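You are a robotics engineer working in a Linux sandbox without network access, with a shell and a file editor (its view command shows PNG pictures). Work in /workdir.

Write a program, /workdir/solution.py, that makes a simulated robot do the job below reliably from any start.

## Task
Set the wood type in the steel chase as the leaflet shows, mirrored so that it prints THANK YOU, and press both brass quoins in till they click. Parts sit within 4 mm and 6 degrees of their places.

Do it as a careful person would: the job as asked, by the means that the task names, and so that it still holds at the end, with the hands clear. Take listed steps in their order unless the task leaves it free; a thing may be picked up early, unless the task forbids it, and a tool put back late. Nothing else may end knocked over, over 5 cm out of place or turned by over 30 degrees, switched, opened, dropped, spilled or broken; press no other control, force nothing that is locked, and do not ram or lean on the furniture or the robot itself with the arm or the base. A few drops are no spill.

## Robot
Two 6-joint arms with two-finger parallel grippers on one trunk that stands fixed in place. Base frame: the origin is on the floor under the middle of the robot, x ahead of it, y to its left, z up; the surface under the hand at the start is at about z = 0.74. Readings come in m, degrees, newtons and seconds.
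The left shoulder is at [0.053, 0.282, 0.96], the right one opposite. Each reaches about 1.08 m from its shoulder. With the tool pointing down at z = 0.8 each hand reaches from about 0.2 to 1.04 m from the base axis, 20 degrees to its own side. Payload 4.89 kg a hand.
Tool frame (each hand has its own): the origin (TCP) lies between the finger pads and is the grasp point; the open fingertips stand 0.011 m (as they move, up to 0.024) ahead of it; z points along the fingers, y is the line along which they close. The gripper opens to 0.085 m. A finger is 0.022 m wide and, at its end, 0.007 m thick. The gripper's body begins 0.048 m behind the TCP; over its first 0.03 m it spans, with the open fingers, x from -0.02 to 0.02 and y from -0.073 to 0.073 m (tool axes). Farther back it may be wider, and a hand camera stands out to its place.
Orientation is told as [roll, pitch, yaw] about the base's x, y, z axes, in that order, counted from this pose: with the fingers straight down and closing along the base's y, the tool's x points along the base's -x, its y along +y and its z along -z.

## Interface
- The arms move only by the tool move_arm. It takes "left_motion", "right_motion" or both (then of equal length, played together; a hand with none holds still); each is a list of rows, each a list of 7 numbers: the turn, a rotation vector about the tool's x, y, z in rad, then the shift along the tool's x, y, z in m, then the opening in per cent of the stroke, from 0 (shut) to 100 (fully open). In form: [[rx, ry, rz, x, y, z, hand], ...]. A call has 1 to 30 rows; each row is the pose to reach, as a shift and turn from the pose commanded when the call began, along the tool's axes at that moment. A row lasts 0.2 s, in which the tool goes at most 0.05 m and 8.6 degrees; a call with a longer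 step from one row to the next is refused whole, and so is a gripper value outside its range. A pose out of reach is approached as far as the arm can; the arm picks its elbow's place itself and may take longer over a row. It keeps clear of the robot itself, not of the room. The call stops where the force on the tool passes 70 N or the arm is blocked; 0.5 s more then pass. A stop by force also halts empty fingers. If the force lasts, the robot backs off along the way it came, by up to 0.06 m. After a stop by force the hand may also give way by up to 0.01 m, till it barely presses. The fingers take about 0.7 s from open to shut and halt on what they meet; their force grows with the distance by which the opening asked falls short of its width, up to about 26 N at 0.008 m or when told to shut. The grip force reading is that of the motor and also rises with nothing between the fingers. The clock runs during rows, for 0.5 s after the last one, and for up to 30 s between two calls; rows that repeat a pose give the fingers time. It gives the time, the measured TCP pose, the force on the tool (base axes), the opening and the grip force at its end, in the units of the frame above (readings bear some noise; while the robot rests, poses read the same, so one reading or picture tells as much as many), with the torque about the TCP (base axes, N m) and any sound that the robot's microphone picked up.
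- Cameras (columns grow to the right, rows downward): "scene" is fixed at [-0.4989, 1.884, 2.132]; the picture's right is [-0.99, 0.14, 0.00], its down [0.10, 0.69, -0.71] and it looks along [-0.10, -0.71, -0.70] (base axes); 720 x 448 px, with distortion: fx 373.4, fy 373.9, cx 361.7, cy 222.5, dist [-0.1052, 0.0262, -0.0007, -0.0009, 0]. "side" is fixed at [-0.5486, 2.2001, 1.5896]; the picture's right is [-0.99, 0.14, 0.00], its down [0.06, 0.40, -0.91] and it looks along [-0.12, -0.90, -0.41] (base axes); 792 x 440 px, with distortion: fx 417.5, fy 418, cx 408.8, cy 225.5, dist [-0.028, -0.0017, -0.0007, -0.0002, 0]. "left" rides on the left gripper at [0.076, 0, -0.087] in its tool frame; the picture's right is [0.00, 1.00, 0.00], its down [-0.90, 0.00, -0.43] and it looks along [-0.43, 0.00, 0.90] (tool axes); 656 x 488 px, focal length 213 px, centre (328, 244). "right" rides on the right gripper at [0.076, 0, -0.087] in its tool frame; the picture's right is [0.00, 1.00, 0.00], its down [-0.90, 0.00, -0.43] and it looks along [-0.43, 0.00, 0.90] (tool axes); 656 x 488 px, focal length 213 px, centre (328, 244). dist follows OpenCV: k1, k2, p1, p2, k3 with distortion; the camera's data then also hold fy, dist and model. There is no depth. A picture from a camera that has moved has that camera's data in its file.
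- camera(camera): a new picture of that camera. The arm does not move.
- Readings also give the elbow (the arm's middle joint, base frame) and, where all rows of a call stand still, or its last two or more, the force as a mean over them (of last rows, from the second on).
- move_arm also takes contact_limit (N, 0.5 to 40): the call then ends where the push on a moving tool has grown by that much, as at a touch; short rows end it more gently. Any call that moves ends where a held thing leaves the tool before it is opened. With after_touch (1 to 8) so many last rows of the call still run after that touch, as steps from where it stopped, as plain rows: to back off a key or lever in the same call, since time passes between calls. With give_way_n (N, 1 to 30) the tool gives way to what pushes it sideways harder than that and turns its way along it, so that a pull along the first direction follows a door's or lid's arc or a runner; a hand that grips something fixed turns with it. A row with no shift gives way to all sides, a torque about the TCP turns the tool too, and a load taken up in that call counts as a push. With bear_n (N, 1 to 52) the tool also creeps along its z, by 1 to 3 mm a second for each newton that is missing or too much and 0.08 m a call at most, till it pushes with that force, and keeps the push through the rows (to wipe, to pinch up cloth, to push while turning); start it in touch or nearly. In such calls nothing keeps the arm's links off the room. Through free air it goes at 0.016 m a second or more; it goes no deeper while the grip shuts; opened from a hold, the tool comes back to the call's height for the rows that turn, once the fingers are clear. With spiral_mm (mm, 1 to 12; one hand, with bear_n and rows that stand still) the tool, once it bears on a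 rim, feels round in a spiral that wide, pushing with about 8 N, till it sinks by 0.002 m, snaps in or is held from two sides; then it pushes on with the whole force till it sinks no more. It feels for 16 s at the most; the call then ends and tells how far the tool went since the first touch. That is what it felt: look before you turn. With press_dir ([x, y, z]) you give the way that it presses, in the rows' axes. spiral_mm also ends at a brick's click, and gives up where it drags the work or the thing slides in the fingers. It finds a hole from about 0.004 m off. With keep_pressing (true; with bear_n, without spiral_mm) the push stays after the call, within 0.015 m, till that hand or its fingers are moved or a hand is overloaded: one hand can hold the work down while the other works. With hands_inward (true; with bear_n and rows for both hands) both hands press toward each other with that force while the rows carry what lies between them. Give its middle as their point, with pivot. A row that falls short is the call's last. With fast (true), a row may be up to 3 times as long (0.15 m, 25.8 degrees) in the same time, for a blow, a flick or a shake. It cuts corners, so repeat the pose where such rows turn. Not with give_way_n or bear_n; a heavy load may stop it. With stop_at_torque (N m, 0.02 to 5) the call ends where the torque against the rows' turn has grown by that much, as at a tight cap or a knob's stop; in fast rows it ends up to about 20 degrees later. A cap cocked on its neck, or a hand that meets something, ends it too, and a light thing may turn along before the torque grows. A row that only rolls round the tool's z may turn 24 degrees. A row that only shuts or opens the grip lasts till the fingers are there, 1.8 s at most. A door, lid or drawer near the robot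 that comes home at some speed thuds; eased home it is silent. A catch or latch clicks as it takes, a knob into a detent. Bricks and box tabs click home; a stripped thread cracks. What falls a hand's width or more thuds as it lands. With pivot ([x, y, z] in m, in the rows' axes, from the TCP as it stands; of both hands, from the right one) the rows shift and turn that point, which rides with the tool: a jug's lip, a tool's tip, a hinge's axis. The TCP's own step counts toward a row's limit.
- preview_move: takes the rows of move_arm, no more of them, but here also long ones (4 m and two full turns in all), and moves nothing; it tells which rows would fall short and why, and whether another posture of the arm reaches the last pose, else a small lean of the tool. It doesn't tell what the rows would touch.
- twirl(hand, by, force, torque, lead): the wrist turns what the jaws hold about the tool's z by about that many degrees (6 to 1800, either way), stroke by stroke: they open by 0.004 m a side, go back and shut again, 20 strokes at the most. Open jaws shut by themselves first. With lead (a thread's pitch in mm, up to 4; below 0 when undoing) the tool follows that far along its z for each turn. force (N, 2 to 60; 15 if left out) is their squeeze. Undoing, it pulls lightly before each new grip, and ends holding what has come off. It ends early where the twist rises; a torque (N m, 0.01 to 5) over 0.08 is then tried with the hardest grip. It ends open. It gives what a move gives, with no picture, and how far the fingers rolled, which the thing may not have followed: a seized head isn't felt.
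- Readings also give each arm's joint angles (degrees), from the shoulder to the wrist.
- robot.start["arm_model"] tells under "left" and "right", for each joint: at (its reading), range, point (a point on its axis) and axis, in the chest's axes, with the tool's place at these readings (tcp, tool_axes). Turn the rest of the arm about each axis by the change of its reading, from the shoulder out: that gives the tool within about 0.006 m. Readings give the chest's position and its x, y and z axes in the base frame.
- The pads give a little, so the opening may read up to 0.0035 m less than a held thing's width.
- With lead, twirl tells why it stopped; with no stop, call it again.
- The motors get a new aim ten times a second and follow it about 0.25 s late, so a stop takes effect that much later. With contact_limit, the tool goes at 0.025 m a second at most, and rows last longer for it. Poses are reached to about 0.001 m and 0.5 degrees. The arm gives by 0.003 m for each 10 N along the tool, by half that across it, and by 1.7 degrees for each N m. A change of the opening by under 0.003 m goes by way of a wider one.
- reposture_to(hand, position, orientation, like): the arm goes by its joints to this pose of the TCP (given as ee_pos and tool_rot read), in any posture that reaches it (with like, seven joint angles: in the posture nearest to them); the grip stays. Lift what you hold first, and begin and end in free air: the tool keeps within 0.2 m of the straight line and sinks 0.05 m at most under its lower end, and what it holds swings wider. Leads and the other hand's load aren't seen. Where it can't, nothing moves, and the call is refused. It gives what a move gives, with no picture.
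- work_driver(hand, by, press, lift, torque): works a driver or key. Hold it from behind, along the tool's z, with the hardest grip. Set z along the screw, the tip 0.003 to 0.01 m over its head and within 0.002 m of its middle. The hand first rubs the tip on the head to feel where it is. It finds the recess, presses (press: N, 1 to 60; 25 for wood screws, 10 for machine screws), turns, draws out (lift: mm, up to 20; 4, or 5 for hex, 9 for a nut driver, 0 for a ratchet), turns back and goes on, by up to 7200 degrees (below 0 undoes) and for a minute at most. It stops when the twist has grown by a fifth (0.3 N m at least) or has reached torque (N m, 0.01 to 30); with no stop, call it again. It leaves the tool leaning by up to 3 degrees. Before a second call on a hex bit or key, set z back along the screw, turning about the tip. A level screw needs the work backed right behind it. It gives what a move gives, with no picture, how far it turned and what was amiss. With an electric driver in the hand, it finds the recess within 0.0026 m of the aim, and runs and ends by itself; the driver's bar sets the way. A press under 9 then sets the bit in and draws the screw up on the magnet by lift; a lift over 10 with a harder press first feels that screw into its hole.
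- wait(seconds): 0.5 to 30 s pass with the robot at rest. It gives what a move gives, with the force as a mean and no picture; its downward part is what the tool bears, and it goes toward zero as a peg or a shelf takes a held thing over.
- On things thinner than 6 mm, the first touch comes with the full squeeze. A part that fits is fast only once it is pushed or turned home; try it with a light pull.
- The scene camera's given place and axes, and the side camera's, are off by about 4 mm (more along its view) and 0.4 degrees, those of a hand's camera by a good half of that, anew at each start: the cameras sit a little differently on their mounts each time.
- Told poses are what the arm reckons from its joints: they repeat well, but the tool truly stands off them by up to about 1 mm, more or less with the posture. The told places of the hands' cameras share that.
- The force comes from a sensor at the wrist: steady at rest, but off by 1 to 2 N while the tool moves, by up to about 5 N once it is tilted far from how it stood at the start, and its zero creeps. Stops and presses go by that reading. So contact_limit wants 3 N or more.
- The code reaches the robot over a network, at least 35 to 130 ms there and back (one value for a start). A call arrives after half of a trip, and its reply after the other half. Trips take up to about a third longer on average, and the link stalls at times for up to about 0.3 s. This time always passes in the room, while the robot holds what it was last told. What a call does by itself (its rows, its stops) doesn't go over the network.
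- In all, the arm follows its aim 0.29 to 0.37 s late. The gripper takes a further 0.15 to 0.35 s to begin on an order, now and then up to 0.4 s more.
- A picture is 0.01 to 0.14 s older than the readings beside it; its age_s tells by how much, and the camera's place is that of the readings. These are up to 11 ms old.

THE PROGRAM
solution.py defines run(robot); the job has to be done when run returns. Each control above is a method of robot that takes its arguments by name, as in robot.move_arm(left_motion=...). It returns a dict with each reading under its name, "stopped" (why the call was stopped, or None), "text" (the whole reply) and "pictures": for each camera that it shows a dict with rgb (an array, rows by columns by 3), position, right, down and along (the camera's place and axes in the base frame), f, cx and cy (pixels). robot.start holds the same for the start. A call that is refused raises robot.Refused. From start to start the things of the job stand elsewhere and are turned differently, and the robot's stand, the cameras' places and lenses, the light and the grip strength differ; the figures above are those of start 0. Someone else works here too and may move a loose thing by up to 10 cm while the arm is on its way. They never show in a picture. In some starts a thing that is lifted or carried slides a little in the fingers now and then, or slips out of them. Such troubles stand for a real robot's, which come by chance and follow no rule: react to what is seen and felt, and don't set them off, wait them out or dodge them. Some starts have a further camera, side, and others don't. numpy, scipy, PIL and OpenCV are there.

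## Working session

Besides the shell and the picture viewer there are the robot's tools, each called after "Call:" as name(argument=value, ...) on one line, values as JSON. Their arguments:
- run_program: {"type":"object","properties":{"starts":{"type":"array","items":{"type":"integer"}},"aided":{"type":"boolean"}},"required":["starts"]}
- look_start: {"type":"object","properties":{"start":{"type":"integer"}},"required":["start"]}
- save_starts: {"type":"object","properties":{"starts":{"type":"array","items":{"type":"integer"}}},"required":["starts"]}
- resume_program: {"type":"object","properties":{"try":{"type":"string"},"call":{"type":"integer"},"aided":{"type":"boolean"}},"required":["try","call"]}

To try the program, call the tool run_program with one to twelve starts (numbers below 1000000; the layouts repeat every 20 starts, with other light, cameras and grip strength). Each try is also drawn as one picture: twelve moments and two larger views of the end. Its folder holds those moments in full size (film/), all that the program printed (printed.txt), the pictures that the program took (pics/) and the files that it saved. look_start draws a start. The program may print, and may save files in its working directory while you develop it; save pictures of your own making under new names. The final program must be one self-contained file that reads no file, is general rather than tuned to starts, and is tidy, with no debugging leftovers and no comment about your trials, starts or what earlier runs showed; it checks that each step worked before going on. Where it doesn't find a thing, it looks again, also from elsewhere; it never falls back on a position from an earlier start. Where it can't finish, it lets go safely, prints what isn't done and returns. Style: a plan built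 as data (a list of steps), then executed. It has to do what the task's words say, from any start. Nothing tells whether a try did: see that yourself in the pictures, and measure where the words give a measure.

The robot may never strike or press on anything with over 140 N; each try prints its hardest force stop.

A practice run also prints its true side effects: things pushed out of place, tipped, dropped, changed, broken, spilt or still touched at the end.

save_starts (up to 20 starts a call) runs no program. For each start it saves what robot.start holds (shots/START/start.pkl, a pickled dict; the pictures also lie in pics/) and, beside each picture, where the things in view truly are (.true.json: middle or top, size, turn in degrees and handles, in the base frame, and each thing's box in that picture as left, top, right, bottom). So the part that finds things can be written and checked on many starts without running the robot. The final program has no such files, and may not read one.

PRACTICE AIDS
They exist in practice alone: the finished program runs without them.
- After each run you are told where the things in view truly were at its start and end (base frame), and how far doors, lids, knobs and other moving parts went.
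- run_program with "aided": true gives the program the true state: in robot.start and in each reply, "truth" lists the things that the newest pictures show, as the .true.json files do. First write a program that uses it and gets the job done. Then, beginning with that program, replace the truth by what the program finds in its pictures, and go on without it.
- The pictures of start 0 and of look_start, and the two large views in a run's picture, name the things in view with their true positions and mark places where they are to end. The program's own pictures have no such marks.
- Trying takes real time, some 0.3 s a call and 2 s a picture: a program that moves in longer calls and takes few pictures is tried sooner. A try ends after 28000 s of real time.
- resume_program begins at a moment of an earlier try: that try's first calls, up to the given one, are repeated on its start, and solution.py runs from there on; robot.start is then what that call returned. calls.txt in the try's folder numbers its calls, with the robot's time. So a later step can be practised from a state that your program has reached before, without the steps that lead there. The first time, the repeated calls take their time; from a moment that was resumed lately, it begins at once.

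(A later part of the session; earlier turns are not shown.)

```bash
cd /workdir; ls; wc -l src/*.py; cat src/10_geometry.py src/11_debug.py src/20_shapes.py
```

```text
build.sh
dev
pics
runs
shots
solution.py
src
src_v11
start0
  144 src/10_geometry.py
   33 src/11_debug.py
  183 src/20_shapes.py
  214 src/30_arm.py
  300 src/40_view.py
  190 src/50_find.py
  101 src/60_grips.py
  261 src/70_bench.py
  328 src/80_job.py
   34 src/89_debug.py
   46 src/90_plan.py
 1834 total
"""Sets THANK YOU in wood type, mirrored, in the steel chase and locks it with both quoins.

All seeing is done with the hand cameras. They are calibrated on the chase, and every
part is then found by fitting its 3-D model to the pictures. PLAN, at the end of the
file, lists the leaflet's steps; run() works through it.

Poses are 4 x 4 matrices in the base frame; lengths are in metres unless marked MM.
"""
import itertools
import re
from collections import Counter, namedtuple
from contextlib import suppress
from functools import cached_property, lru_cache

import cv2
import numpy as np
from scipy.optimize import least_squares
from scipy.spatial.transform import Rotation

MM = 1e-3
DEG = np.pi / 180
X, Y, Z = np.eye(3)


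class Setback(Exception):
    """Something did not go as planned; the step is worth another try."""


class OutOfReach(Setback):
    """The arm cannot take a pose; another pose may serve."""


# ---------------------------------------------------------------- geometry

def norm(v, order=2):
    return float(np.linalg.norm(v, order))


def unit(v):
    return v / np.maximum(np.linalg.norm(v, axis=-1, keepdims=True), 1e-12)


def turn(vector):
    """Rotation matrix of a rotation vector."""
    return cv2.Rodrigues(np.asarray(vector, float))[0]


def turn_vector(matrix):
    return Rotation.from_matrix(matrix[:3, :3]).as_rotvec()


def turn_onto(a, b):
    """Rotation vector of the shortest turn that takes direction a onto direction b."""
    axis = np.cross(a, b)
    return unit(axis) * np.arctan2(norm(axis), a @ b)


def pose(place=(0, 0, 0), axes=np.eye(3)):
    matrix = np.eye(4)
    matrix[:3, :3], matrix[:3, 3] = axes, place
    return matrix


def inverse(matrix):
    return pose(-matrix[:3, :3].T @ matrix[:3, 3], matrix[:3, :3].T)


def apply(matrix, points):
    return np.asarray(points) @ matrix[:3, :3].T + matrix[:3, 3]


def shifted(matrix, shift):
    return pose(matrix[:3, 3] + shift, matrix[:3, :3])


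def heading(matrix):
    return np.arctan2(matrix[1, 0], matrix[0, 0])


def angle_between(a, b):
    return norm(turn_vector(a[:3, :3] @ b[:3, :3].T))


CORNERS = np.array(list(itertools.product((-1, 1), repeat=3)), float)
FACES = [X, -X, Y, -Y, Z, -Z]
CUBE_TURNS = list(Rotation.create_group("O").as_matrix().round())
HALF_TURNS = [np.eye(3), np.diag([-1.0, -1.0, 1.0])]


def box(xs, ys, zs):
    """A box as (pose, half size) from its limits in mm."""
    low, high = np.sort(np.array([xs, ys, zs], float) * MM).T
    return pose((low + high) / 2), (high - low) / 2


def placed(matrix, boxes):
    return [(matrix @ frame, half) for frame, half in boxes]


class Solids:
    """A set of boxes, for tests of clearance and of sight."""

    def __init__(self, boxes):
        self.centres = np.array([frame[:3, 3] for frame, _ in boxes]).reshape(-1, 3)
        self.axes = np.array([frame[:3, :3] for frame, _ in boxes]).reshape(-1, 3, 3)
        self.halves = np.array([half for _, half in boxes]).reshape(-1, 1, 3)

    def local(self, points):
        return (points[None] - self.centres[:, None]) @ self.axes

    def distance(self, points):
        """Signed distance of each point from the nearest box."""
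        beyond = np.abs(self.local(points)) - self.halves
        outside = np.linalg.norm(np.maximum(beyond, 0), axis=2)
        return (outside + np.minimum(beyond.max(2), 0)).min(0, initial=1.0)

    def hide(self, points, eye):
        """Whether a box stands between the eye and each point."""
        start = self.local(points + 2 * MM * unit(eye - points))
        ray = self.local(eye[None]) - start
        ray[np.abs(ray) < 1e-9] = 1e-9
        a, b = (-self.halves - start) / ray, (self.halves - start) / ray
        enter, leave = np.minimum(a, b).max(2), np.maximum(a, b).min(2)
        return ((enter < leave) & (leave > 0) & (enter < 1)).any(0)


def boxes_near(boxes, point, radius):
    return [(frame, half) for frame, half in boxes
            if norm(np.maximum(np.abs((point - frame[:3, 3]) @ frame[:3, :3]) - half, 0)) < radius]


def level_grid(centre, size, cell, z):
    """Points of a level raster round a centre: rows along x, columns along y."""
    xs, ys = (c + np.arange(-s / 2, s / 2 + cell / 2, cell) for c, s in zip(centre, size))
    return np.stack(np.broadcast_arrays(xs[:, None], ys[None], z), axis=-1)


def sample(image, pixels):
    pixels = pixels.astype(np.float32)
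    return cv2.remap(image, pixels[..., 0], pixels[..., 1], cv2.INTER_LINEAR, borderMode=cv2.BORDER_REPLICATE)


def disc(diameter):
    return cv2.getStructuringElement(cv2.MORPH_ELLIPSE, (int(diameter) | 1,) * 2)


import builtins
np.set_printoptions(suppress=True, precision=3, linewidth=200)
NOW = [0, 0]
LAST = {}


def print(*a, **k):
    with open('dbg.txt', 'a') as f:
        builtins.print(*(('[%d %.0f]' % tuple(NOW),) if a and k.get('end') is None else ()), *a, **k, file=f)
    if a and not str(a[0]).startswith('DBG'):
        builtins.print(*[str(x)[:150] for x in a], **k)


def describe(t):
    axis = np.abs(t.frame[2, :3]).argmax()
    return (f'{t.shape.name:6.6s} {(t.place * 1000).round(1)} yaw {np.degrees(np.arctan2(t.frame[1, 1 if axis == 0 else 0], t.frame[0, 1 if axis == 0 else 0])):6.1f} '
            f'up {t.frame[2, :3].round(2)} s {t.score:.2f} {t.sure}')


class Counted:
    def __init__(self, robot):
        self.robot, self.start, self.Refused = robot, robot.start, robot.Refused

    def __getattr__(self, name):
        def call(**k):
            NOW[0] += 1
            reply = getattr(self.robot, name)(**k)
            NOW[1] = reply.get('t', NOW[1])
            LAST['reply'] = reply
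            return reply
        return call


# ---------------------------------------------------------------- the things of the job

BODY_EDGE, FACE_EDGE, GLYPH_EDGE = range(3)
Edges = namedtuple("Edges", "points tangents normals spans kinds")


def edge_points(a, b, spacing, normals, spans, kind):
    """Points along an edge, with the normals of its two faces and the way across each."""
    count = max(1, round(norm(b - a) / spacing) - 1)
    return [(a + (b - a) * k / (count + 1), unit(b - a), normals, spans, kind) for k in range(1, count + 1)]


def rim_points(loop, z, depth, spacing, kind=BODY_EDGE):
    """The upper edge of a wall round a loop (mm) that has the material on its left."""
    corners = np.c_[loop, np.full(len(loop), z)] * MM
    rows = []
    for a, b in zip(corners, np.roll(corners, -1, axis=0)):
        out = np.cross(unit(b - a), Z)
        rows += edge_points(a, b, spacing, (Z, out), (-8 * MM * out, -depth * MM * Z), kind)
    return rows


def rectangle(half_x, half_y):
    return np.array([(half_x, -half_y), (half_x, half_y), (-half_x, half_y), (-half_x, -half_y)])


def stack_points(rings, spacing, top_kind):
    """The edges of a convex solid made of level rectangles (z, half x, half y in mm), foot first."""
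    levels = [np.c_[rectangle(hx, hy), np.full(4, z)] * MM for z, hx, hy in rings]
    faces = [levels[-1], levels[0][::-1]]
    faces += [np.array([low[i - 1], low[i], high[i], high[i - 1]])
              for low, high in zip(levels, levels[1:]) for i in range(4)]
    sides = {}
    for face in faces:
        normal = unit(np.cross(face[1] - face[0], face[2] - face[1]))
        for i in range(4):
            a, b = face[i - 1], face[i]
            across = (face[i - 2] + face[i - 3] - a - b) / 2
            sides.setdefault(tuple(sorted((tuple(a), tuple(b)))), []).append((normal, across))
    rows = []
    for (a, b), ((n0, s0), (n1, s1)) in sides.items():
        if n0 @ n1 < 0.99 and norm(np.subtract(a, b)) > 3 * MM:
            kind = top_kind if n0[2] > 0.99 else BODY_EDGE
            rows += edge_points(np.array(a), np.array(b), spacing, (n0, n1), (s0, s1), kind)
    return rows


class Shape:
    """A thing's model: x runs along the line of type, y to the letters' heads, z up."""

    def __init__(self, name, rows, boxes, size=None, glyph=(), either_way=False):
        self.name, self.boxes, self.glyph, self.either_way = name, boxes, glyph, either_way
        self.edges = Edges(*(np.array(column) for column in zip(*rows)))
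        self.half = None if size is None else np.array(size) * MM / 2

    @cached_property
    def ink(self):
        """The glyph as a raster of 0.25 mm cells round the block's middle: rows along y, columns along x."""
        raster = np.zeros((201, 201), np.uint8)
        cv2.fillPoly(raster, [np.round(4 * loop + 100).astype(np.int32) for loop in self.glyph], 1)
        return cv2.GaussianBlur(raster.astype(np.float32), (0, 0), 2)

    def inked(self, points):
        return sample(self.ink, points[..., :2] / MM * 4 + 100)

    @cached_property
    def face(self):
        """A 1 mm grid of points on the shank's top."""
        return level_grid((0, 0), 2 * self.half[:2] - 1.5 * MM, MM, self.half[2])


def plain_shape(name, size, spacing=3 * MM, rings=None):
    hx, hy, hz = np.array(size) / 2
    rows = stack_points(rings or [(-hz, hx, hy), (hz, hx, hy)], spacing, BODY_EDGE)
    return Shape(name, rows, [box((-hx, hx), (-hy, hy), (-hz, hz))], size, either_way=True)


TYPE_BODY, TYPE_SHANK, RELIEF = 30.0, 20.0, 3.0


def type_shape(name, width, outlines, either_way=False):
    """A block of type; outlines give its raised glyph, as seen from above, in 0.1 mm."""
    hx, hy, hz = width / 2, TYPE_BODY / 2, TYPE_SHANK / 2
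    glyph = [np.array(loop.split(), float).reshape(-1, 2) / 10 for loop in outlines.split(";")]
    rows = stack_points([(-hz, hx, hy), (hz, hx, hy)], 3 * MM, FACE_EDGE)
    for loop in glyph:
        rows += rim_points(loop, hz + RELIEF, RELIEF, 3 * MM, GLYPH_EDGE)
    boxes = [box((-hx, hx), (-hy, hy), (-hz, hz + RELIEF))]
    return Shape(name, rows, boxes, (width, TYPE_BODY, TYPE_SHANK), glyph, either_way)


TYPE = {shape.name: shape for shape in (
    type_shape("T", 22.1, "-93 128 -93 87 -24 87 -24 -128 24 -128 24 87 93 87 93 128"),
    type_shape("H", 25.3, "-107 128 -107 -128 -55 -128 -55 -21 55 -21 55 -128 107 -128 107 128 55 128 55 27"
                          " -55 27 -55 128"),
    type_shape("A", 26.1, "26 128 -26 128 -113 -128 -64 -128 -42 -68 42 -68 64 -128 113 -128; 0 70 27 -22 -27 -22"),
    type_shape("N", 24.0, "-101 128 -101 -128 -46 -128 56 46 56 -128 101 -128 101 128 46 128 -56 -46 -56 128", True),
    type_shape("K", 22.7, "97 128 55 128 55 18 -42 128 -88 128 -5 15 -96 -128 -47 -128 27 -13 55 -35 55 -128"
                          " 97 -128"),
    type_shape("Y", 26.7, "114 128 63 128 0 28 -63 128 -114 128 -25 -22 -25 -128 25 -128 25 -22"),
    type_shape("O", 27.6, "122 0 114 54 91 96 52 123 0 131 -52 123 -91 96 -114 54 -122 0 -114 -54 -91 -96 -52 -123"
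                          " 0 -131 52 -123 91 -96 114 -54; 71 0 62 -50 35 -81 0 -89 -35 -81 -62 -50 -71 0 -62 50"
                          " -35 81 0 89 35 81 62 50", True),
    type_shape("U", 24.8, "-108 128 -108 -45 -95 -88 -60 -121 0 -132 60 -121 95 -88 108 -45 108 128 56 128 56 -45"
                          " 38 -78 0 -88 -38 -78 -56 -45 -56 128"),
    type_shape("flower", 20.7, "92 0 80 22 50 35 57 78 46 101 24 98 0 70 -24 98 -46 101 -57 78 -50 35 -80 22 -92 0"
                               " -80 -22 -50 -35 -57 -78 -46 -101 -24 -98 0 -70 24 -98 46 -101 57 -78 50 -35 80 -22", True),
    type_shape("E", 21.4, "88 128 -84 128 -84 85 41 85 41 22 -72 22 -72 -21 41 -21 41 -85 -88 -85 -88 -128 88 -128"),
    type_shape("L", 19.4, "80 128 34 128 34 -83 -80 -83 -80 -128 80 -128"))}
BLANK = plain_shape("unread block", (24, 24, 24))
BAR = plain_shape("bar", (154, 22, 18), 5 * MM)
QUOIN = plain_shape("quoin", (16, 30, 21), rings=[(-10.5, 5.2, 14), (-4.2, 7.9, 14.9), (10.3, 7.9, 14.9)])

CHASE_HEIGHT, POCKET_DEPTH, BOARD_HEIGHT = 15 * MM, 10 * MM, 9 * MM
POCKET_X, POCKET_Y, NOTCH_X, NOTCH_Y = 69.4, 42.1, 77.5, 11.5
CHASE_MARK = 48.6 * MM * Y
TABLE_Z = 0.74
BOARD_Z = TABLE_Z + BOARD_HEIGHT
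CHASE_Z = BOARD_Z + CHASE_HEIGHT
FLOOR_Z = CHASE_Z - POCKET_DEPTH


def chase_shape():
    """The chase, with its origin in the middle of its top. Its bevelled edges show a little lower."""
    quarter = np.array([(POCKET_X, POCKET_Y), (POCKET_X, NOTCH_Y), (NOTCH_X, NOTCH_Y)])
    half = np.vstack([quarter, quarter[::-1] * (1, -1)])
    rows = rim_points(rectangle(86.6, 57.5), -1, 14, 6 * MM) + rim_points(np.vstack([half, -half]), -1.2, 9, 5 * MM)
    boxes = [box((-87, 87), (-58, 58), (-15, -10))]
    for s in (-1, 1):
        boxes += [box((-87, 87), (s * POCKET_Y, s * 58), (-10, 0)), box((s * NOTCH_X, s * 87), (-58, 58), (-10, 0))]
        boxes += [box((s * POCKET_X, s * 87), (t * NOTCH_Y, t * 58), (-10, 0)) for t in (-1, 1)]
    return Shape("chase", rows, boxes)


def board_shape():
    """The work board, with its origin in the middle of its top and its rail toward y."""
    rows = rim_points(rectangle(300, 150), 0, 9, 12 * MM)
    rows = [row for row in rows if row[0][1] < 138 * MM]
    return Shape("board", rows, [box((-300, 300), (-150, 150), (-9, 0)), box((-300, 300), (142, 150), (0, 22))])


CHASE, BOARD = chase_shape(), board_shape()
LEAFLET = placed(pose((0, 180 * MM, -BOARD_HEIGHT), turn(54 * DEG * X)), [box((-260, 260), (0, 340), (-60, 0))])[0]
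TABLE = box((-900, 900), (-500, 500), (-60, -9))
SIDE_WALL = box((640, 900), (-900, 900), (0, 1500))


class Thing:
    """A shape at a pose. An unread block has a size of its own."""

    def __init__(self, shape, frame, stretch=(1, 1, 1), score=0.0, sure=False):
        self.shape, self.frame, self.stretch = shape, frame, np.array(stretch, float)
        self.score, self.sure = score, sure

    @property
    def place(self):
        return self.frame[:3, 3]

    @property
    def half(self):
        return self.shape.half * self.stretch

    @property
    def boxes(self):
        return [(self.frame @ frame, half * self.stretch) for frame, half in self.shape.boxes]

    @property
    def corners(self):
        frame, half = self.boxes[0]
        return apply(frame, CORNERS * half)

    def at(self, frame):
        return Thing(self.shape, frame, self.stretch, self.score, self.sure)

    def turned(self, axes):
        """The thing turned about its middle, in its own axes."""
        return self.at(self.frame @ pose(axes=axes))


def boxes_of(things):
    return [part for thing in things for part in thing.boxes]
```

```bash
cd /workdir; cat src/30_arm.py src/40_view.py
```

```text
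# ---------------------------------------------------------------- arms

TOOL_DOWN = np.diag([-1.0, 1.0, -1.0])
CAMERA_IN_TOOL = pose([0.076, 0, -0.087], np.column_stack(
    [Y, unit(np.array([-0.902, 0, -0.431])), unit(np.array([-0.431, 0, 0.902]))]))
FULL_OPENING = 85 * MM
FINGER_HALF_WIDTH = 11 * MM
ROW_SHIFT, ROW_TURN = 40 * MM, 7.5 * DEG
AIM_SHIFT, AIM_TURN = MM, 0.5 * DEG


def tool_axes(yaw=0.0, pitch=0.0):
    """Fingers down, pitched about their closing line, then turned about the vertical."""
    return turn(yaw * Z) @ turn(pitch * Y) @ TOOL_DOWN


def aimed_at(point, distance, yaw=0.0, pitch=0.0, row=145):
    """The tool pose at which the camera shows the point in this row of its middle column."""
    axes = tool_axes(yaw, pitch)
    ray = axes @ CAMERA_IN_TOOL[:3, :3] @ unit(np.array([0, (row - 244) / 213, 1]))
    return pose(point - distance * ray - axes @ CAMERA_IN_TOOL[:3, 3], axes)


def fingertip(opening):
    """How far the fingertips stand ahead of the TCP; they swing on a 57.5 mm link."""
    return np.sqrt(57.5 ** 2 - (opening / MM / 2 - 5.7) ** 2) * MM - 33 * MM


def finger_boxes(opening, inner=None):
    """Both fingers in the tool frame; with inner, the room that they sweep in shutting to it."""
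    inner = opening if inner is None else inner
    near, far, tip = inner / 2 / MM, opening / 2 / MM, fingertip(inner) / MM
    return [part for s in (-1, 1) for part in (
        box((-11, 11), (s * near, s * (far + 7.5)), (tip - 20, tip)),
        box((-9, 9), (s * near, s * (far + 13)), (tip - 20, tip - 6)),
        box((-14, 14), (s * near, s * (far + 16)), (tip - 40, tip - 19)),
        box((-20, 20), (s * max(near - 8, 0), s * (far + 31)), (-62, tip - 39)))]


PALM = box((-20, 20), (-73, 73), (-78, -48))
HAND_BACK = [box((-38, 38), (-38, 38), (-200, -78)), box((56, 100), (-20, 20), (-112, -70)),
             box((-62, -38), (-25, 25), (-120, -72))]


def skin(boxes, spacing):
    """Points all over the surfaces of boxes."""
    clouds = []
    for frame, half in boxes:
        ticks = [np.linspace(-1, 1, int(2 * h / spacing) + 2) for h in half]
        grid = np.stack(np.meshgrid(*ticks), axis=-1).reshape(-1, 3)
        clouds.append(apply(frame, grid[np.abs(grid).max(1) == 1] * half))
    return np.vstack(clouds)


@lru_cache(maxsize=None)
def hand_skin(opening_mm, inner_mm):
    """Points on the hand, in the tool frame, while it shuts from one opening to the other."""
    fingers = finger_boxes(opening_mm * MM, inner_mm * MM)
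    return np.vstack([skin(fingers[::4] + fingers[1::4], 4.5 * MM), skin(fingers[2::4], 8 * MM),
                      skin(fingers[3::4] + [PALM], 15 * MM), skin(HAND_BACK, 25 * MM)])


def backed_off(tool, distance):
    return tool @ pose(-distance * Z)


class Arm:
    """One arm: its readings, its kinematic model, its moves and its camera.

    mount, grey and lift are what calibration adds: the camera's offset from its told place,
    its colour cast, and the correction of the told height.
    """

    def __init__(self, robot, side):
        self.robot, self.side = robot, side
        self.sign = 1 if side == "left" else -1
        model = robot.start["arm_model"][side]
        chest = pose(robot.start["chest position"], np.array(robot.start["chest axes"]).T)
        self.real = [i for i, axis in enumerate(model["axis"]) if norm(axis) > 0.5]
        self.rest = np.radians(model["at"])[self.real]
        self.limits = np.radians(model["range"])[self.real]
        self.joint_points = apply(chest, np.array(model["point"])[self.real])
        self.joint_axes = unit(np.array(model["axis"])[self.real] @ chest[:3, :3].T)
        self.rest_tool = chest @ pose(model["tcp"], np.array(model["tool_axes"]).T)
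        self.mount = np.eye(4)
        self.grey = np.zeros(2)
        self.lift = 0.0
        self.asked_opening = FULL_OPENING
        self.clicks = 0
        self.read(robot.start)

    def read(self, reply):
        angles = Rotation.from_euler("xyz", reply[self.side + "_tool_rot"], degrees=True)
        self.tool = pose(reply[self.side + "_ee_pos"] + self.lift * Z, angles.as_matrix() @ TOOL_DOWN)
        self.joints = np.radians(reply[self.side + "_joint angles"])[self.real]
        self.force = np.array(reply[self.side + "_contact_force"])
        self.opening = reply[self.side + "_gripper_width"]
        self.stopped = reply["stopped"]
        self.text = " | ".join(l for l in reply["text"].split("\n") if not l.startswith(("left", "right", "chest")))
        self.clicks += bool(re.search("heard:.*(snap|click)", reply["text"]))
        if 'heard' in self.text or (self.stopped and 'as was asked' not in self.stopped):
            print('DBG EVENT', self.side, self.tool[:3, 3], self.opening, self.text)

    # -- kinematics

    def forward(self, joints):
        """Tool pose, joint points and joint axes at these joint angles."""
        chain, points, axes = np.eye(4), [], []
        for point, axis, angle in zip(self.joint_points, self.joint_axes, joints - self.rest):
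            points.append(apply(chain, point))
            axes.append(chain[:3, :3] @ axis)
            rotation = turn(axis * angle)
            chain = chain @ pose(point - rotation @ point, rotation)
        return chain @ self.rest_tool, np.array(points), np.array(axes)

    @staticmethod
    def lean_and_yaw(tool):
        lean = turn_onto(-Z, tool[:3, 2])
        return lean, heading(turn(-lean) @ tool[:3, :3] @ TOOL_DOWN)

    def solve(self, target):
        """Joint angles for a tool pose in the arm's usual posture, or None."""
        joints = self.rest.copy()
        yaw = self.lean_and_yaw(target)[1] - self.lean_and_yaw(self.rest_tool)[1]
        joints[-1] += yaw * self.joint_axes[-1][2]
        for _ in range(30):
            tool, points, axes = self.forward(joints)
            error = np.r_[target[:3, 3] - tool[:3, 3], turn_vector(target @ inverse(tool))]
            if norm(error) < 1e-3:
                joints[-1] = (joints[-1] + np.pi) % (2 * np.pi) - np.pi
                inside = (joints > self.limits[:, 0] + 7 * DEG) & (joints < self.limits[:, 1] - 7 * DEG)
                bent = joints[2] > 20 * DEG and np.sin(joints[4]) > 0.35
                return joints if inside.all() and bent else None
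            jacobian = np.hstack([np.cross(axes, tool[:3, 3] - points), axes]).T
            step = np.linalg.solve(jacobian.T @ jacobian + 1e-4 * np.eye(6), jacobian.T @ error)
            joints += step * min(1, 0.5 / norm(step))
        return None

    def unwound_yaw(self, tool, joints):
        """The tool's yaw, counted on past half a turn as the wrist is wound."""
        yaw = self.lean_and_yaw(tool)[1]
        rough = joints[0] * self.joint_axes[0][2] + joints[-1] * self.joint_axes[-1][2]
        return yaw + 2 * np.pi * np.round((rough - yaw) / (2 * np.pi))

    # -- moves

    def motion(self, poses):
        """Tool poses as the rows of a call."""
        rows, last = [], np.zeros(3)
        for step in (inverse(self.tool) @ tool for tool in poses):
            short = turn_vector(step)
            last = min((short, short - 2 * np.pi * unit(short)), key=lambda vector: norm(vector - last))
            rows.append([*last, *step[:3, 3], 100 * self.asked_opening / FULL_OPENING])
        return {self.side + "_motion": np.array(rows).tolist()}

    def can_follow(self, way):
        sparse = way[::-(len(way) // 29 + 1)][::-1]
        text = self.robot.preview_move(**self.motion(sparse))["text"]
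        if 'fall short' in text:
            print('DBG preview', way[-1].round(3).tolist(), text)
        return "fall short" not in text

    def play(self, poses, opening=None, **options):
        """Moves through tool poses, one to a row. False if it was stopped."""
        if opening is not None:
            self.asked_opening = min(opening, FULL_OPENING)
        self.read(self.robot.move_arm(**self.motion(poses), **options))
        if self.stopped and "left the tool" in self.stopped:
            raise Setback("the part slipped out of the fingers")
        return not self.stopped

    def line(self, target, step=ROW_SHIFT, opening=None, **options):
        """A straight move with a small turn at most, in the motors' whole steps. False if it was stopped."""
        shift = np.round((target[:3, 3] - self.tool[:3, 3]) / AIM_SHIFT) * AIM_SHIFT
        rotation = np.round(turn_vector(target @ inverse(self.tool)) / AIM_TURN) * AIM_TURN
        count = int(min(28, max(norm(shift) / step, norm(rotation) / ROW_TURN)) + 1)
        poses = [pose(self.tool[:3, 3] + k * shift, turn(k * rotation) @ self.tool[:3, :3])
                 for k in np.arange(1, count + 1) / count]
        return self.play(poses, opening, **options)

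    def settle(self, target):
        """Goes to a nearby pose as exactly as the arm can."""
        for _ in range(3):
            error = target[:3, 3] - self.tool[:3, 3], turn_vector(target @ inverse(self.tool))
            if np.abs(error[0]).max() < 0.6 * AIM_SHIFT and np.abs(error[1]).max() < 0.7 * AIM_TURN:
                break
            self.line(target)

    def way_to(self, target, joints, height):
        """The poses of three legs: up to a height, across within the wrist's stops, and down to the target."""
        ends = [np.r_[tool[:3, 3], self.lean_and_yaw(tool)[0], self.unwound_yaw(tool, angles)]
                for tool, angles in ((self.tool, self.joints), (target, joints))]
        stations = np.array(ends)[[0, 0, 1, 1]]
        stations[1:3, 2] = np.maximum(stations[1:3, 2], height)
        legs = []
        for start, end in zip(stations, stations[1:]):
            change = end - start
            count = np.ceil(max(norm(change[:3]) / ROW_SHIFT, (norm(change[3:6]) + abs(change[6])) / ROW_TURN))
            steps = [start + change * k / count for k in np.arange(count) + 1]
            legs.append([pose(step[:3], turn(step[3:6]) @ tool_axes(step[6])) for step in steps])
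        return legs

    def follow(self, way, opening=None):
        """Plays a way of any length. False if it was stopped."""
        return all(self.play(way[k:k + 20], opening) for k in range(0, len(way), 20))

    def set_opening(self, opening):
        self.play([self.tool] * 3, opening)

    def look(self):
        reply = self.robot.camera(camera=self.side)
        return View(reply["pictures"][self.side], self)


# ---------------------------------------------------------------- pictures

class View:
    """A hand camera's picture, with the place from which it was taken."""

    def __init__(self, picture, arm):
        self.arm = arm
        self.rgb = np.asarray(picture["rgb"], np.float32)
        self.focal, self.centre = picture["f"], np.array([picture["cx"], picture["cy"]])
        axes = np.column_stack([picture["right"], picture["down"], picture["along"]])
        self.told = pose(picture["position"], Rotation.from_matrix(axes).as_matrix())
        hand = [(frame, half + 1.5 * MM) for frame, half in finger_boxes(arm.opening) + [PALM]]
        self.gripper = placed(self.told @ inverse(CAMERA_IN_TOOL), hand)

    @property
    def camera(self):
        return shifted(self.told, self.arm.lift * Z) @ self.arm.mount

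    @property
    def eye(self):
        return self.camera[:3, 3]

    def project(self, points, camera=None):
        """Pixels of the points; those behind the camera land far outside the picture."""
        camera = self.camera if camera is None else camera
        local = (points - camera[:3, 3]) @ camera[:3, :3]
        pixels = self.centre + self.focal * local[..., :2] / np.maximum(local[..., 2:], 1e-3)
        return np.where(local[..., 2:] > 0.01, pixels, -1e4)

    def covers(self, pixels, margin=4):
        limit = np.array([self.rgb.shape[1], 0.8 * self.rgb.shape[0]]) - margin
        return ((pixels > margin) & (pixels < limit)).all(-1)

    def on_level(self, pixel, z):
        ray = self.camera[:3, :3] @ np.r_[(pixel - self.centre) / self.focal, 1]
        return self.eye + ray * (z - self.eye[2]) / ray[2]

    def scale_at(self, point):
        """Pixels to a metre."""
        return self.focal / max((point - self.eye) @ self.camera[:3, 2], 0.02)

    def stencil(self, boxes):
        """Mask of the pixels that the boxes cover."""
        mask = np.zeros(self.rgb.shape[:2], np.uint8)
        for frame, half in boxes:
            pixels = self.project(apply(frame, CORNERS * half))
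            if np.abs(pixels).max() < 9000:
                cv2.fillConvexPoly(mask, cv2.convexHull(np.round(pixels).astype(np.int32)), 1)
        return mask

    @cached_property
    def root(self):
        return np.sqrt(self.rgb + 4)

    @cached_property
    def tints(self):
        """Log ratios red to green and green to blue."""
        logs = np.log(cv2.GaussianBlur(self.rgb, (0, 0), 0.7) + 8)
        return logs[..., :2] - logs[..., 1:]

    @property
    def colour(self):
        """The tints, counted from the grey of the steel."""
        return self.tints - self.arm.grey.astype(np.float32)

    @cached_property
    def woodiness(self):
        """High on bare wood, low on black or red ink, in shade and in glare alike."""
        return self.rgb[..., 1] - 0.5 * self.rgb[..., 2]

    @cached_property
    def solidity(self):
        """1 on wood and brass, -1 on table, board and steel, 0 where ink or glare leaves it open."""
        span = 9 * MM * self.focal / max(self.eye[2] - TABLE_Z, 0.1)
        warm = np.clip((self.colour.sum(2) - 0.14) / 0.06, -1, 1)
        glare = np.clip((self.rgb.max(2) - 240) / 12, -1, 0)
        sure = cv2.morphologyEx(np.maximum(warm, glare), cv2.MORPH_CLOSE, disc(span))
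        return np.maximum(sure, np.minimum(cv2.morphologyEx(sure, cv2.MORPH_CLOSE, disc(1.6 * span)), 0))


# ---------------------------------------------------------------- fitting shapes to pictures

Seen = namedtuple("Seen", "index points pixels normals slopes")


def visible_edges(thing, view, screens, outline=False):
    """The edge points that show in a view, with their outward normals in the picture.

    slopes tells by how many pixels a point moves along its normal when shifted by a metre.
    """
    edges, axes, camera = thing.shape.edges, thing.frame[:3, :3], view.camera
    points = apply(thing.frame, edges.points * thing.stretch)
    local = (points - camera[:3, 3]) @ camera[:3, :3]
    rays = local / np.maximum(local[:, 2:], 1e-3)
    to_camera = axes.T @ camera[:3, :3]
    facing = np.einsum("nfk,nk->nf", edges.normals @ to_camera, local) < 0
    planes = np.cross(rays, edges.tangents @ to_camera)
    planes /= np.maximum(np.linalg.norm(planes[:, :2], axis=1, keepdims=True), 1e-9)
    slopes = planes * view.focal / np.maximum(local[:, 2:], 1e-3)
    spans = np.einsum("nfk,nk->nf", edges.spans @ to_camera, slopes)
    inward = np.where(facing[:, 0], spans[:, 0], spans[:, 1])
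    signs = np.where(inward > 0, -1.0, 1.0)[:, None]
    pixels = view.centre + view.focal * rays[:, :2]
    keep = facing.any(1) & view.covers(pixels) & (local[:, 2] > 0.03)
    if outline:
        keep &= (facing[:, 0] != facing[:, 1]) & (edges.kinds != GLYPH_EDGE)
    else:
        keep &= ~(facing & (np.abs(spans) > 0.5) & (np.abs(spans) < 2)).any(1)
        keep &= (edges.kinds != GLYPH_EDGE) | (facing[:, 0] & ~(facing[:, 1] & (np.abs(spans[:, 1]) > 0.5)))
    index = np.flatnonzero(keep)
    index = index[~screens.hide(points[index], camera[:3, 3])]
    return Seen(index, points[index], pixels[index], (planes[:, :2] * signs)[index],
                (slopes * signs)[index] @ camera[:3, :3].T)


def profiles(image, seen, offsets):
    """The picture across each edge point, averaged over a short stretch of the edge."""
    across = seen.pixels[:, None] + offsets[None, :, None] * seen.normals[:, None]
    along = (seen.normals[:, ::-1] * (1, -1))[:, None]
    return sum(sample(image, across + k * along) for k in (-1, 0, 1)) / 3


def find_edges(thing, view, seen, reach):
    """Offset (px) and strength (0 to 1) of the picture's edge next to each point."""
    offsets = np.arange(-reach - 1.25, reach + 1.3, 0.5)
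    colours, wood = profiles(view.root, seen, offsets), profiles(view.woodiness, seen, offsets)
    steps = np.linalg.norm(colours[:, 3:] - colours[:, :-3], axis=2)
    rising = wood[:, 3:] > wood[:, :-3]
    kinds = thing.shape.edges.kinds[seen.index][:, None]
    steps *= np.where(kinds == GLYPH_EDGE, rising, np.where((kinds == FACE_EDGE) & rising, 0.3, 1))
    offsets = (offsets[3:] + offsets[:-3]) / 2
    peaks = (steps[:, 1:-1] >= steps[:, :-2]) & (steps[:, 1:-1] > steps[:, 2:])
    merit = peaks * np.sqrt(steps[:, 1:-1]) * np.exp(-0.5 * (offsets[1:-1] / reach) ** 2)
    rows, best = np.arange(len(steps)), merit.argmax(1) + 1
    before, peak, after = (steps[rows, best + k] for k in (-1, 0, 1))
    fine = np.clip(0.25 * (before - after) / np.minimum(before - 2 * peak + after, -1e-6), -0.25, 0.25)
    return offsets[best] + fine, np.clip((peak - 0.2) / 1.0, 0, 1) * (merit.max(1) > 0)


def find_outline(evidence, seen, reach):
    """Offset (px) and strength of the place where the evidence turns from thing to ground."""
    offsets = np.arange(-np.ceil(reach) - 3, np.ceil(reach) + 4)
    total = np.cumsum(profiles(evidence, seen, offsets), axis=1)
    offsets = offsets + 0.5
    rows, best = np.arange(len(total)), (total - 1.5 * (offsets / reach) ** 2)[:, 3:-3].argmax(1) + 3
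    inside, outside = total[rows, best] - total[rows, best - 3], total[rows, best] - total[rows, best + 3]
    return offsets[best], np.clip((inside + outside) / 6, 0, 1)


def leeway(shift, rotation, stretch=1e-4):
    """How far a fit may stray from its start: shifts in mm, turns in degrees, stretch as a ratio."""
    return np.r_[np.ones(3) * shift * MM, np.ones(3) * rotation * DEG, np.ones(3) * stretch]


def fit(thing, views, others, sigmas, reaches=(3, 2, 1.5), axes=np.eye(3), evidence=None, held=False):
    """Moves a thing until its edges lie on those in the views, and scores the match from 0 to 1.

    others are boxes that may hide it. sigmas hold along the given axes. With evidence, a map
    for each view, only the outline is fitted, and reaches are in mm instead of pixels.
    """
    start, thing = thing, thing.at(thing.frame)
    screens = [Solids(others + ([] if held else view.gripper)) for view in views]
    weigh = np.eye(9)
    weigh[:3, :3] = weigh[3:6, 3:6] = axes.T
    weigh /= sigmas[:, None]
    for reach in reaches:
        rows, offsets, strengths, widths = [], [], [], []
        for k, view in enumerate(views):
            seen = visible_edges(thing, view, screens[k], evidence is not None)
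            if len(seen.index) < 6:
                continue
            if evidence is None:
                width, (offset, strength) = reach, find_edges(thing, view, seen, reach)
            else:
                width = max(2.0, reach * MM * view.scale_at(thing.place))
                offset, strength = find_outline(evidence[k], seen, width)
            stretches = (seen.slopes @ thing.frame[:3, :3]) * thing.shape.edges.points[seen.index]
            rows.append(np.hstack([seen.slopes, np.cross(seen.points - thing.place, seen.slopes), stretches]))
            offsets.append(offset)
            strengths.append(strength)
            widths.append(np.full(len(offset), width))
        if not rows:
            thing.score = 0.0
            return thing
        rows, offsets, strengths, widths = (np.concatenate(a) for a in (rows, offsets, strengths, widths))
        strayed = weigh @ np.r_[thing.place - start.place, turn_vector(thing.frame @ inverse(start.frame)),
                                thing.stretch - start.stretch]
        step = np.zeros(9)
        for tolerance in (1.0, 0.5, 0.3):
            weights = strengths / (1 + ((offsets - rows @ step) / (tolerance * widths)) ** 2)
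            step = np.linalg.solve(rows.T @ (rows * weights[:, None]) + weigh.T @ weigh,
                                   rows.T @ (weights * offsets) - weigh.T @ strayed)
        thing.frame = pose(thing.place + step[:3], turn(step[3:6]) @ thing.frame[:3, :3])
        thing.stretch = np.clip(thing.stretch + step[6:], 0.5, 1.5)
    slack = 0.7 if evidence is None else 1.5
    thing.score = float(np.mean(strengths * np.exp(-0.5 * ((offsets - rows @ step) / slack) ** 2)))
    return thing


# ---------------------------------------------------------------- chase, board and camera calibration

def steel_tints(view, frame):
    return sample(view.tints, view.project(apply(frame, rectangle(78, 50) @ np.eye(2, 3) * MM))[None])[0]


def lies_on_blue(view, frame):
    """Whether the board shows round a chase at this pose; round those printed on the leaflet it does not."""
    ring = view.project(apply(frame, [row[0] for row in rim_points(rectangle(100, 72), -15, 0, 25 * MM)]))
    blue = sample(view.tints, ring[None])[0].sum(1) < np.percentile(steel_tints(view, frame).sum(1), 30) - 0.11
    return np.mean(blue & view.covers(ring)) > 0.35


def fit_chase(frames, view, contents=()):
    """The best fit of the chase from several starts, or None if none is good. contents are boxes that stand in it."""
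    fits = [fit(Thing(CHASE, frame), [view], placed(frame, contents), leeway(6, (0.5, 0.5, 3)), (5, 3, 2, 1.5, 1.5))
            for frame in frames]
    fits = [chase for chase in fits if chase.score > 0.55 and abs(chase.place[2] - CHASE_Z) < 20 * MM]
    return max(fits, key=lambda chase: chase.score, default=None)


def find_chase(view, contents=()):
    """The chase as one view shows it, found from its red mark, or None."""
    red = view.tints[..., 0] - view.tints[..., 1]
    count, _, stats, centres = cv2.connectedComponentsWithStats((red > np.median(red) + 0.22).astype(np.uint8))
    contrast = cv2.morphologyEx(view.root.sum(2), cv2.MORPH_GRADIENT, disc(3))
    contrast = cv2.GaussianBlur(np.minimum(contrast, 4), (0, 0), 1.2)

    def merit(frame):
        pixels = view.project(apply(frame, CHASE.edges.points[::2]))
        return (sample(contrast, pixels[None])[0] * view.covers(pixels)).mean()

    guesses = []
    for k in range(1, count):
        mark = view.on_level(centres[k], CHASE_Z)
        area = stats[k, cv2.CC_STAT_AREA] / (view.scale_at(mark) * MM) ** 2
        if 25 < area < 400 and norm(mark - view.eye) < 0.7 and view.covers(centres[k]):
            frames = [pose(view.eye + (mark - view.eye) / size, turn(yaw * DEG * Z)) @ pose(-CHASE_MARK)
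                      for yaw in range(0, 360, 2) for size in (0.96, 1, 1.04)]
            guesses += [frame for frame in sorted(frames, key=merit)[-3:] if lies_on_blue(view, frame)]
    return fit_chase(guesses, view, contents)


def calibrate(arm, views, chase, doubt):
    """Sets the mount and the grey of an arm's camera from its views of the chase; gives the chase anew.

    doubt is how far the chase's height may be from CHASE_Z.
    """
    sightings = []
    for view in views:
        found = fit_chase([shifted(chase.frame, 6 * MM * way) for way in (0, X, -X, Y, -Y)], view)
        if found is not None:
            seen = visible_edges(found, view, Solids(view.gripper))
            offsets, strengths = find_edges(found, view, seen, 1.5)
            sightings.append((view, seen, seen.pixels + offsets[:, None] * seen.normals, strengths))
    if len(sightings) < 5:
        raise Setback("too few pictures show the chase")

    def unpack(x):
        return pose(x[:3], turn(x[3:6])), pose(chase.place + x[6:9], turn((heading(chase.frame) + x[9]) * Z))

    def misfit(x):
        mount, frame = unpack(x)
        parts = [x[:6] / leeway(4, 0.3)[:6], np.full(100, (frame[2, 3] - CHASE_Z) / doubt / 10)]
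        for view, seen, pixels, strengths in sightings:
            expected = view.project(apply(frame, CHASE.edges.points[seen.index]),
                                    shifted(view.told, arm.lift * Z) @ mount)
            parts.append(strengths * ((expected - pixels) * seen.normals).sum(1))
        return np.concatenate(parts)

    rough = least_squares(misfit, np.zeros(10), x_scale=MM, loss="soft_l1")
    best = least_squares(misfit, rough.x, x_scale=MM, loss="cauchy", f_scale=0.7)
    if np.median(np.abs(best.fun)) > 0.6:
        raise Setback("the pictures of the chase do not agree")
    arm.mount, frame = unpack(best.x)
    arm.grey = np.median([steel_tints(view, frame) for view, *_ in sightings], axis=(0, 1))
    return Thing(CHASE, frame, score=1.0)


def find_board(views, chase):
    """The board, found as the blue rectangle round the chase."""
    grid = level_grid(chase.place[:2], (0.8, 1.0), 2 * MM, BOARD_Z)
    votes = np.zeros(grid.shape[:2])
    for view in views:
        pixels = view.project(grid)
        open_view = view.covers(pixels) & (sample(view.stencil(view.gripper), pixels) == 0)
        votes += open_view * np.where(sample(view.colour.sum(2), pixels) < -0.11, 1.5, -1)
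    blue = cv2.morphologyEx((votes > 0).astype(np.uint8), cv2.MORPH_OPEN, disc(9))
    count, labels, stats, _ = cv2.connectedComponentsWithStats(blue)
    if count < 2:
        return None
    points = grid[labels == 1 + stats[1:, cv2.CC_STAT_AREA].argmax()][:, :2].astype(np.float32)
    corners = np.c_[cv2.boxPoints(cv2.minAreaRect(points)), np.full(4, BOARD_Z)]
    depth = min(corners[1] - corners[0], corners[2] - corners[1], key=norm)
    back = unit(depth) * np.sign(depth[0])
    middle = corners.mean(0) + (0.15 - norm(depth) / 2) * back
    guess = Thing(BOARD, pose(middle, np.column_stack([np.cross(back, Z), back, Z])))
    board = fit(guess, views, [], leeway((10, 10, 0.1), (0.01, 0.01, 2)), (5, 3, 2, 1.5))
    return board if board.score > 0.2 else None
```

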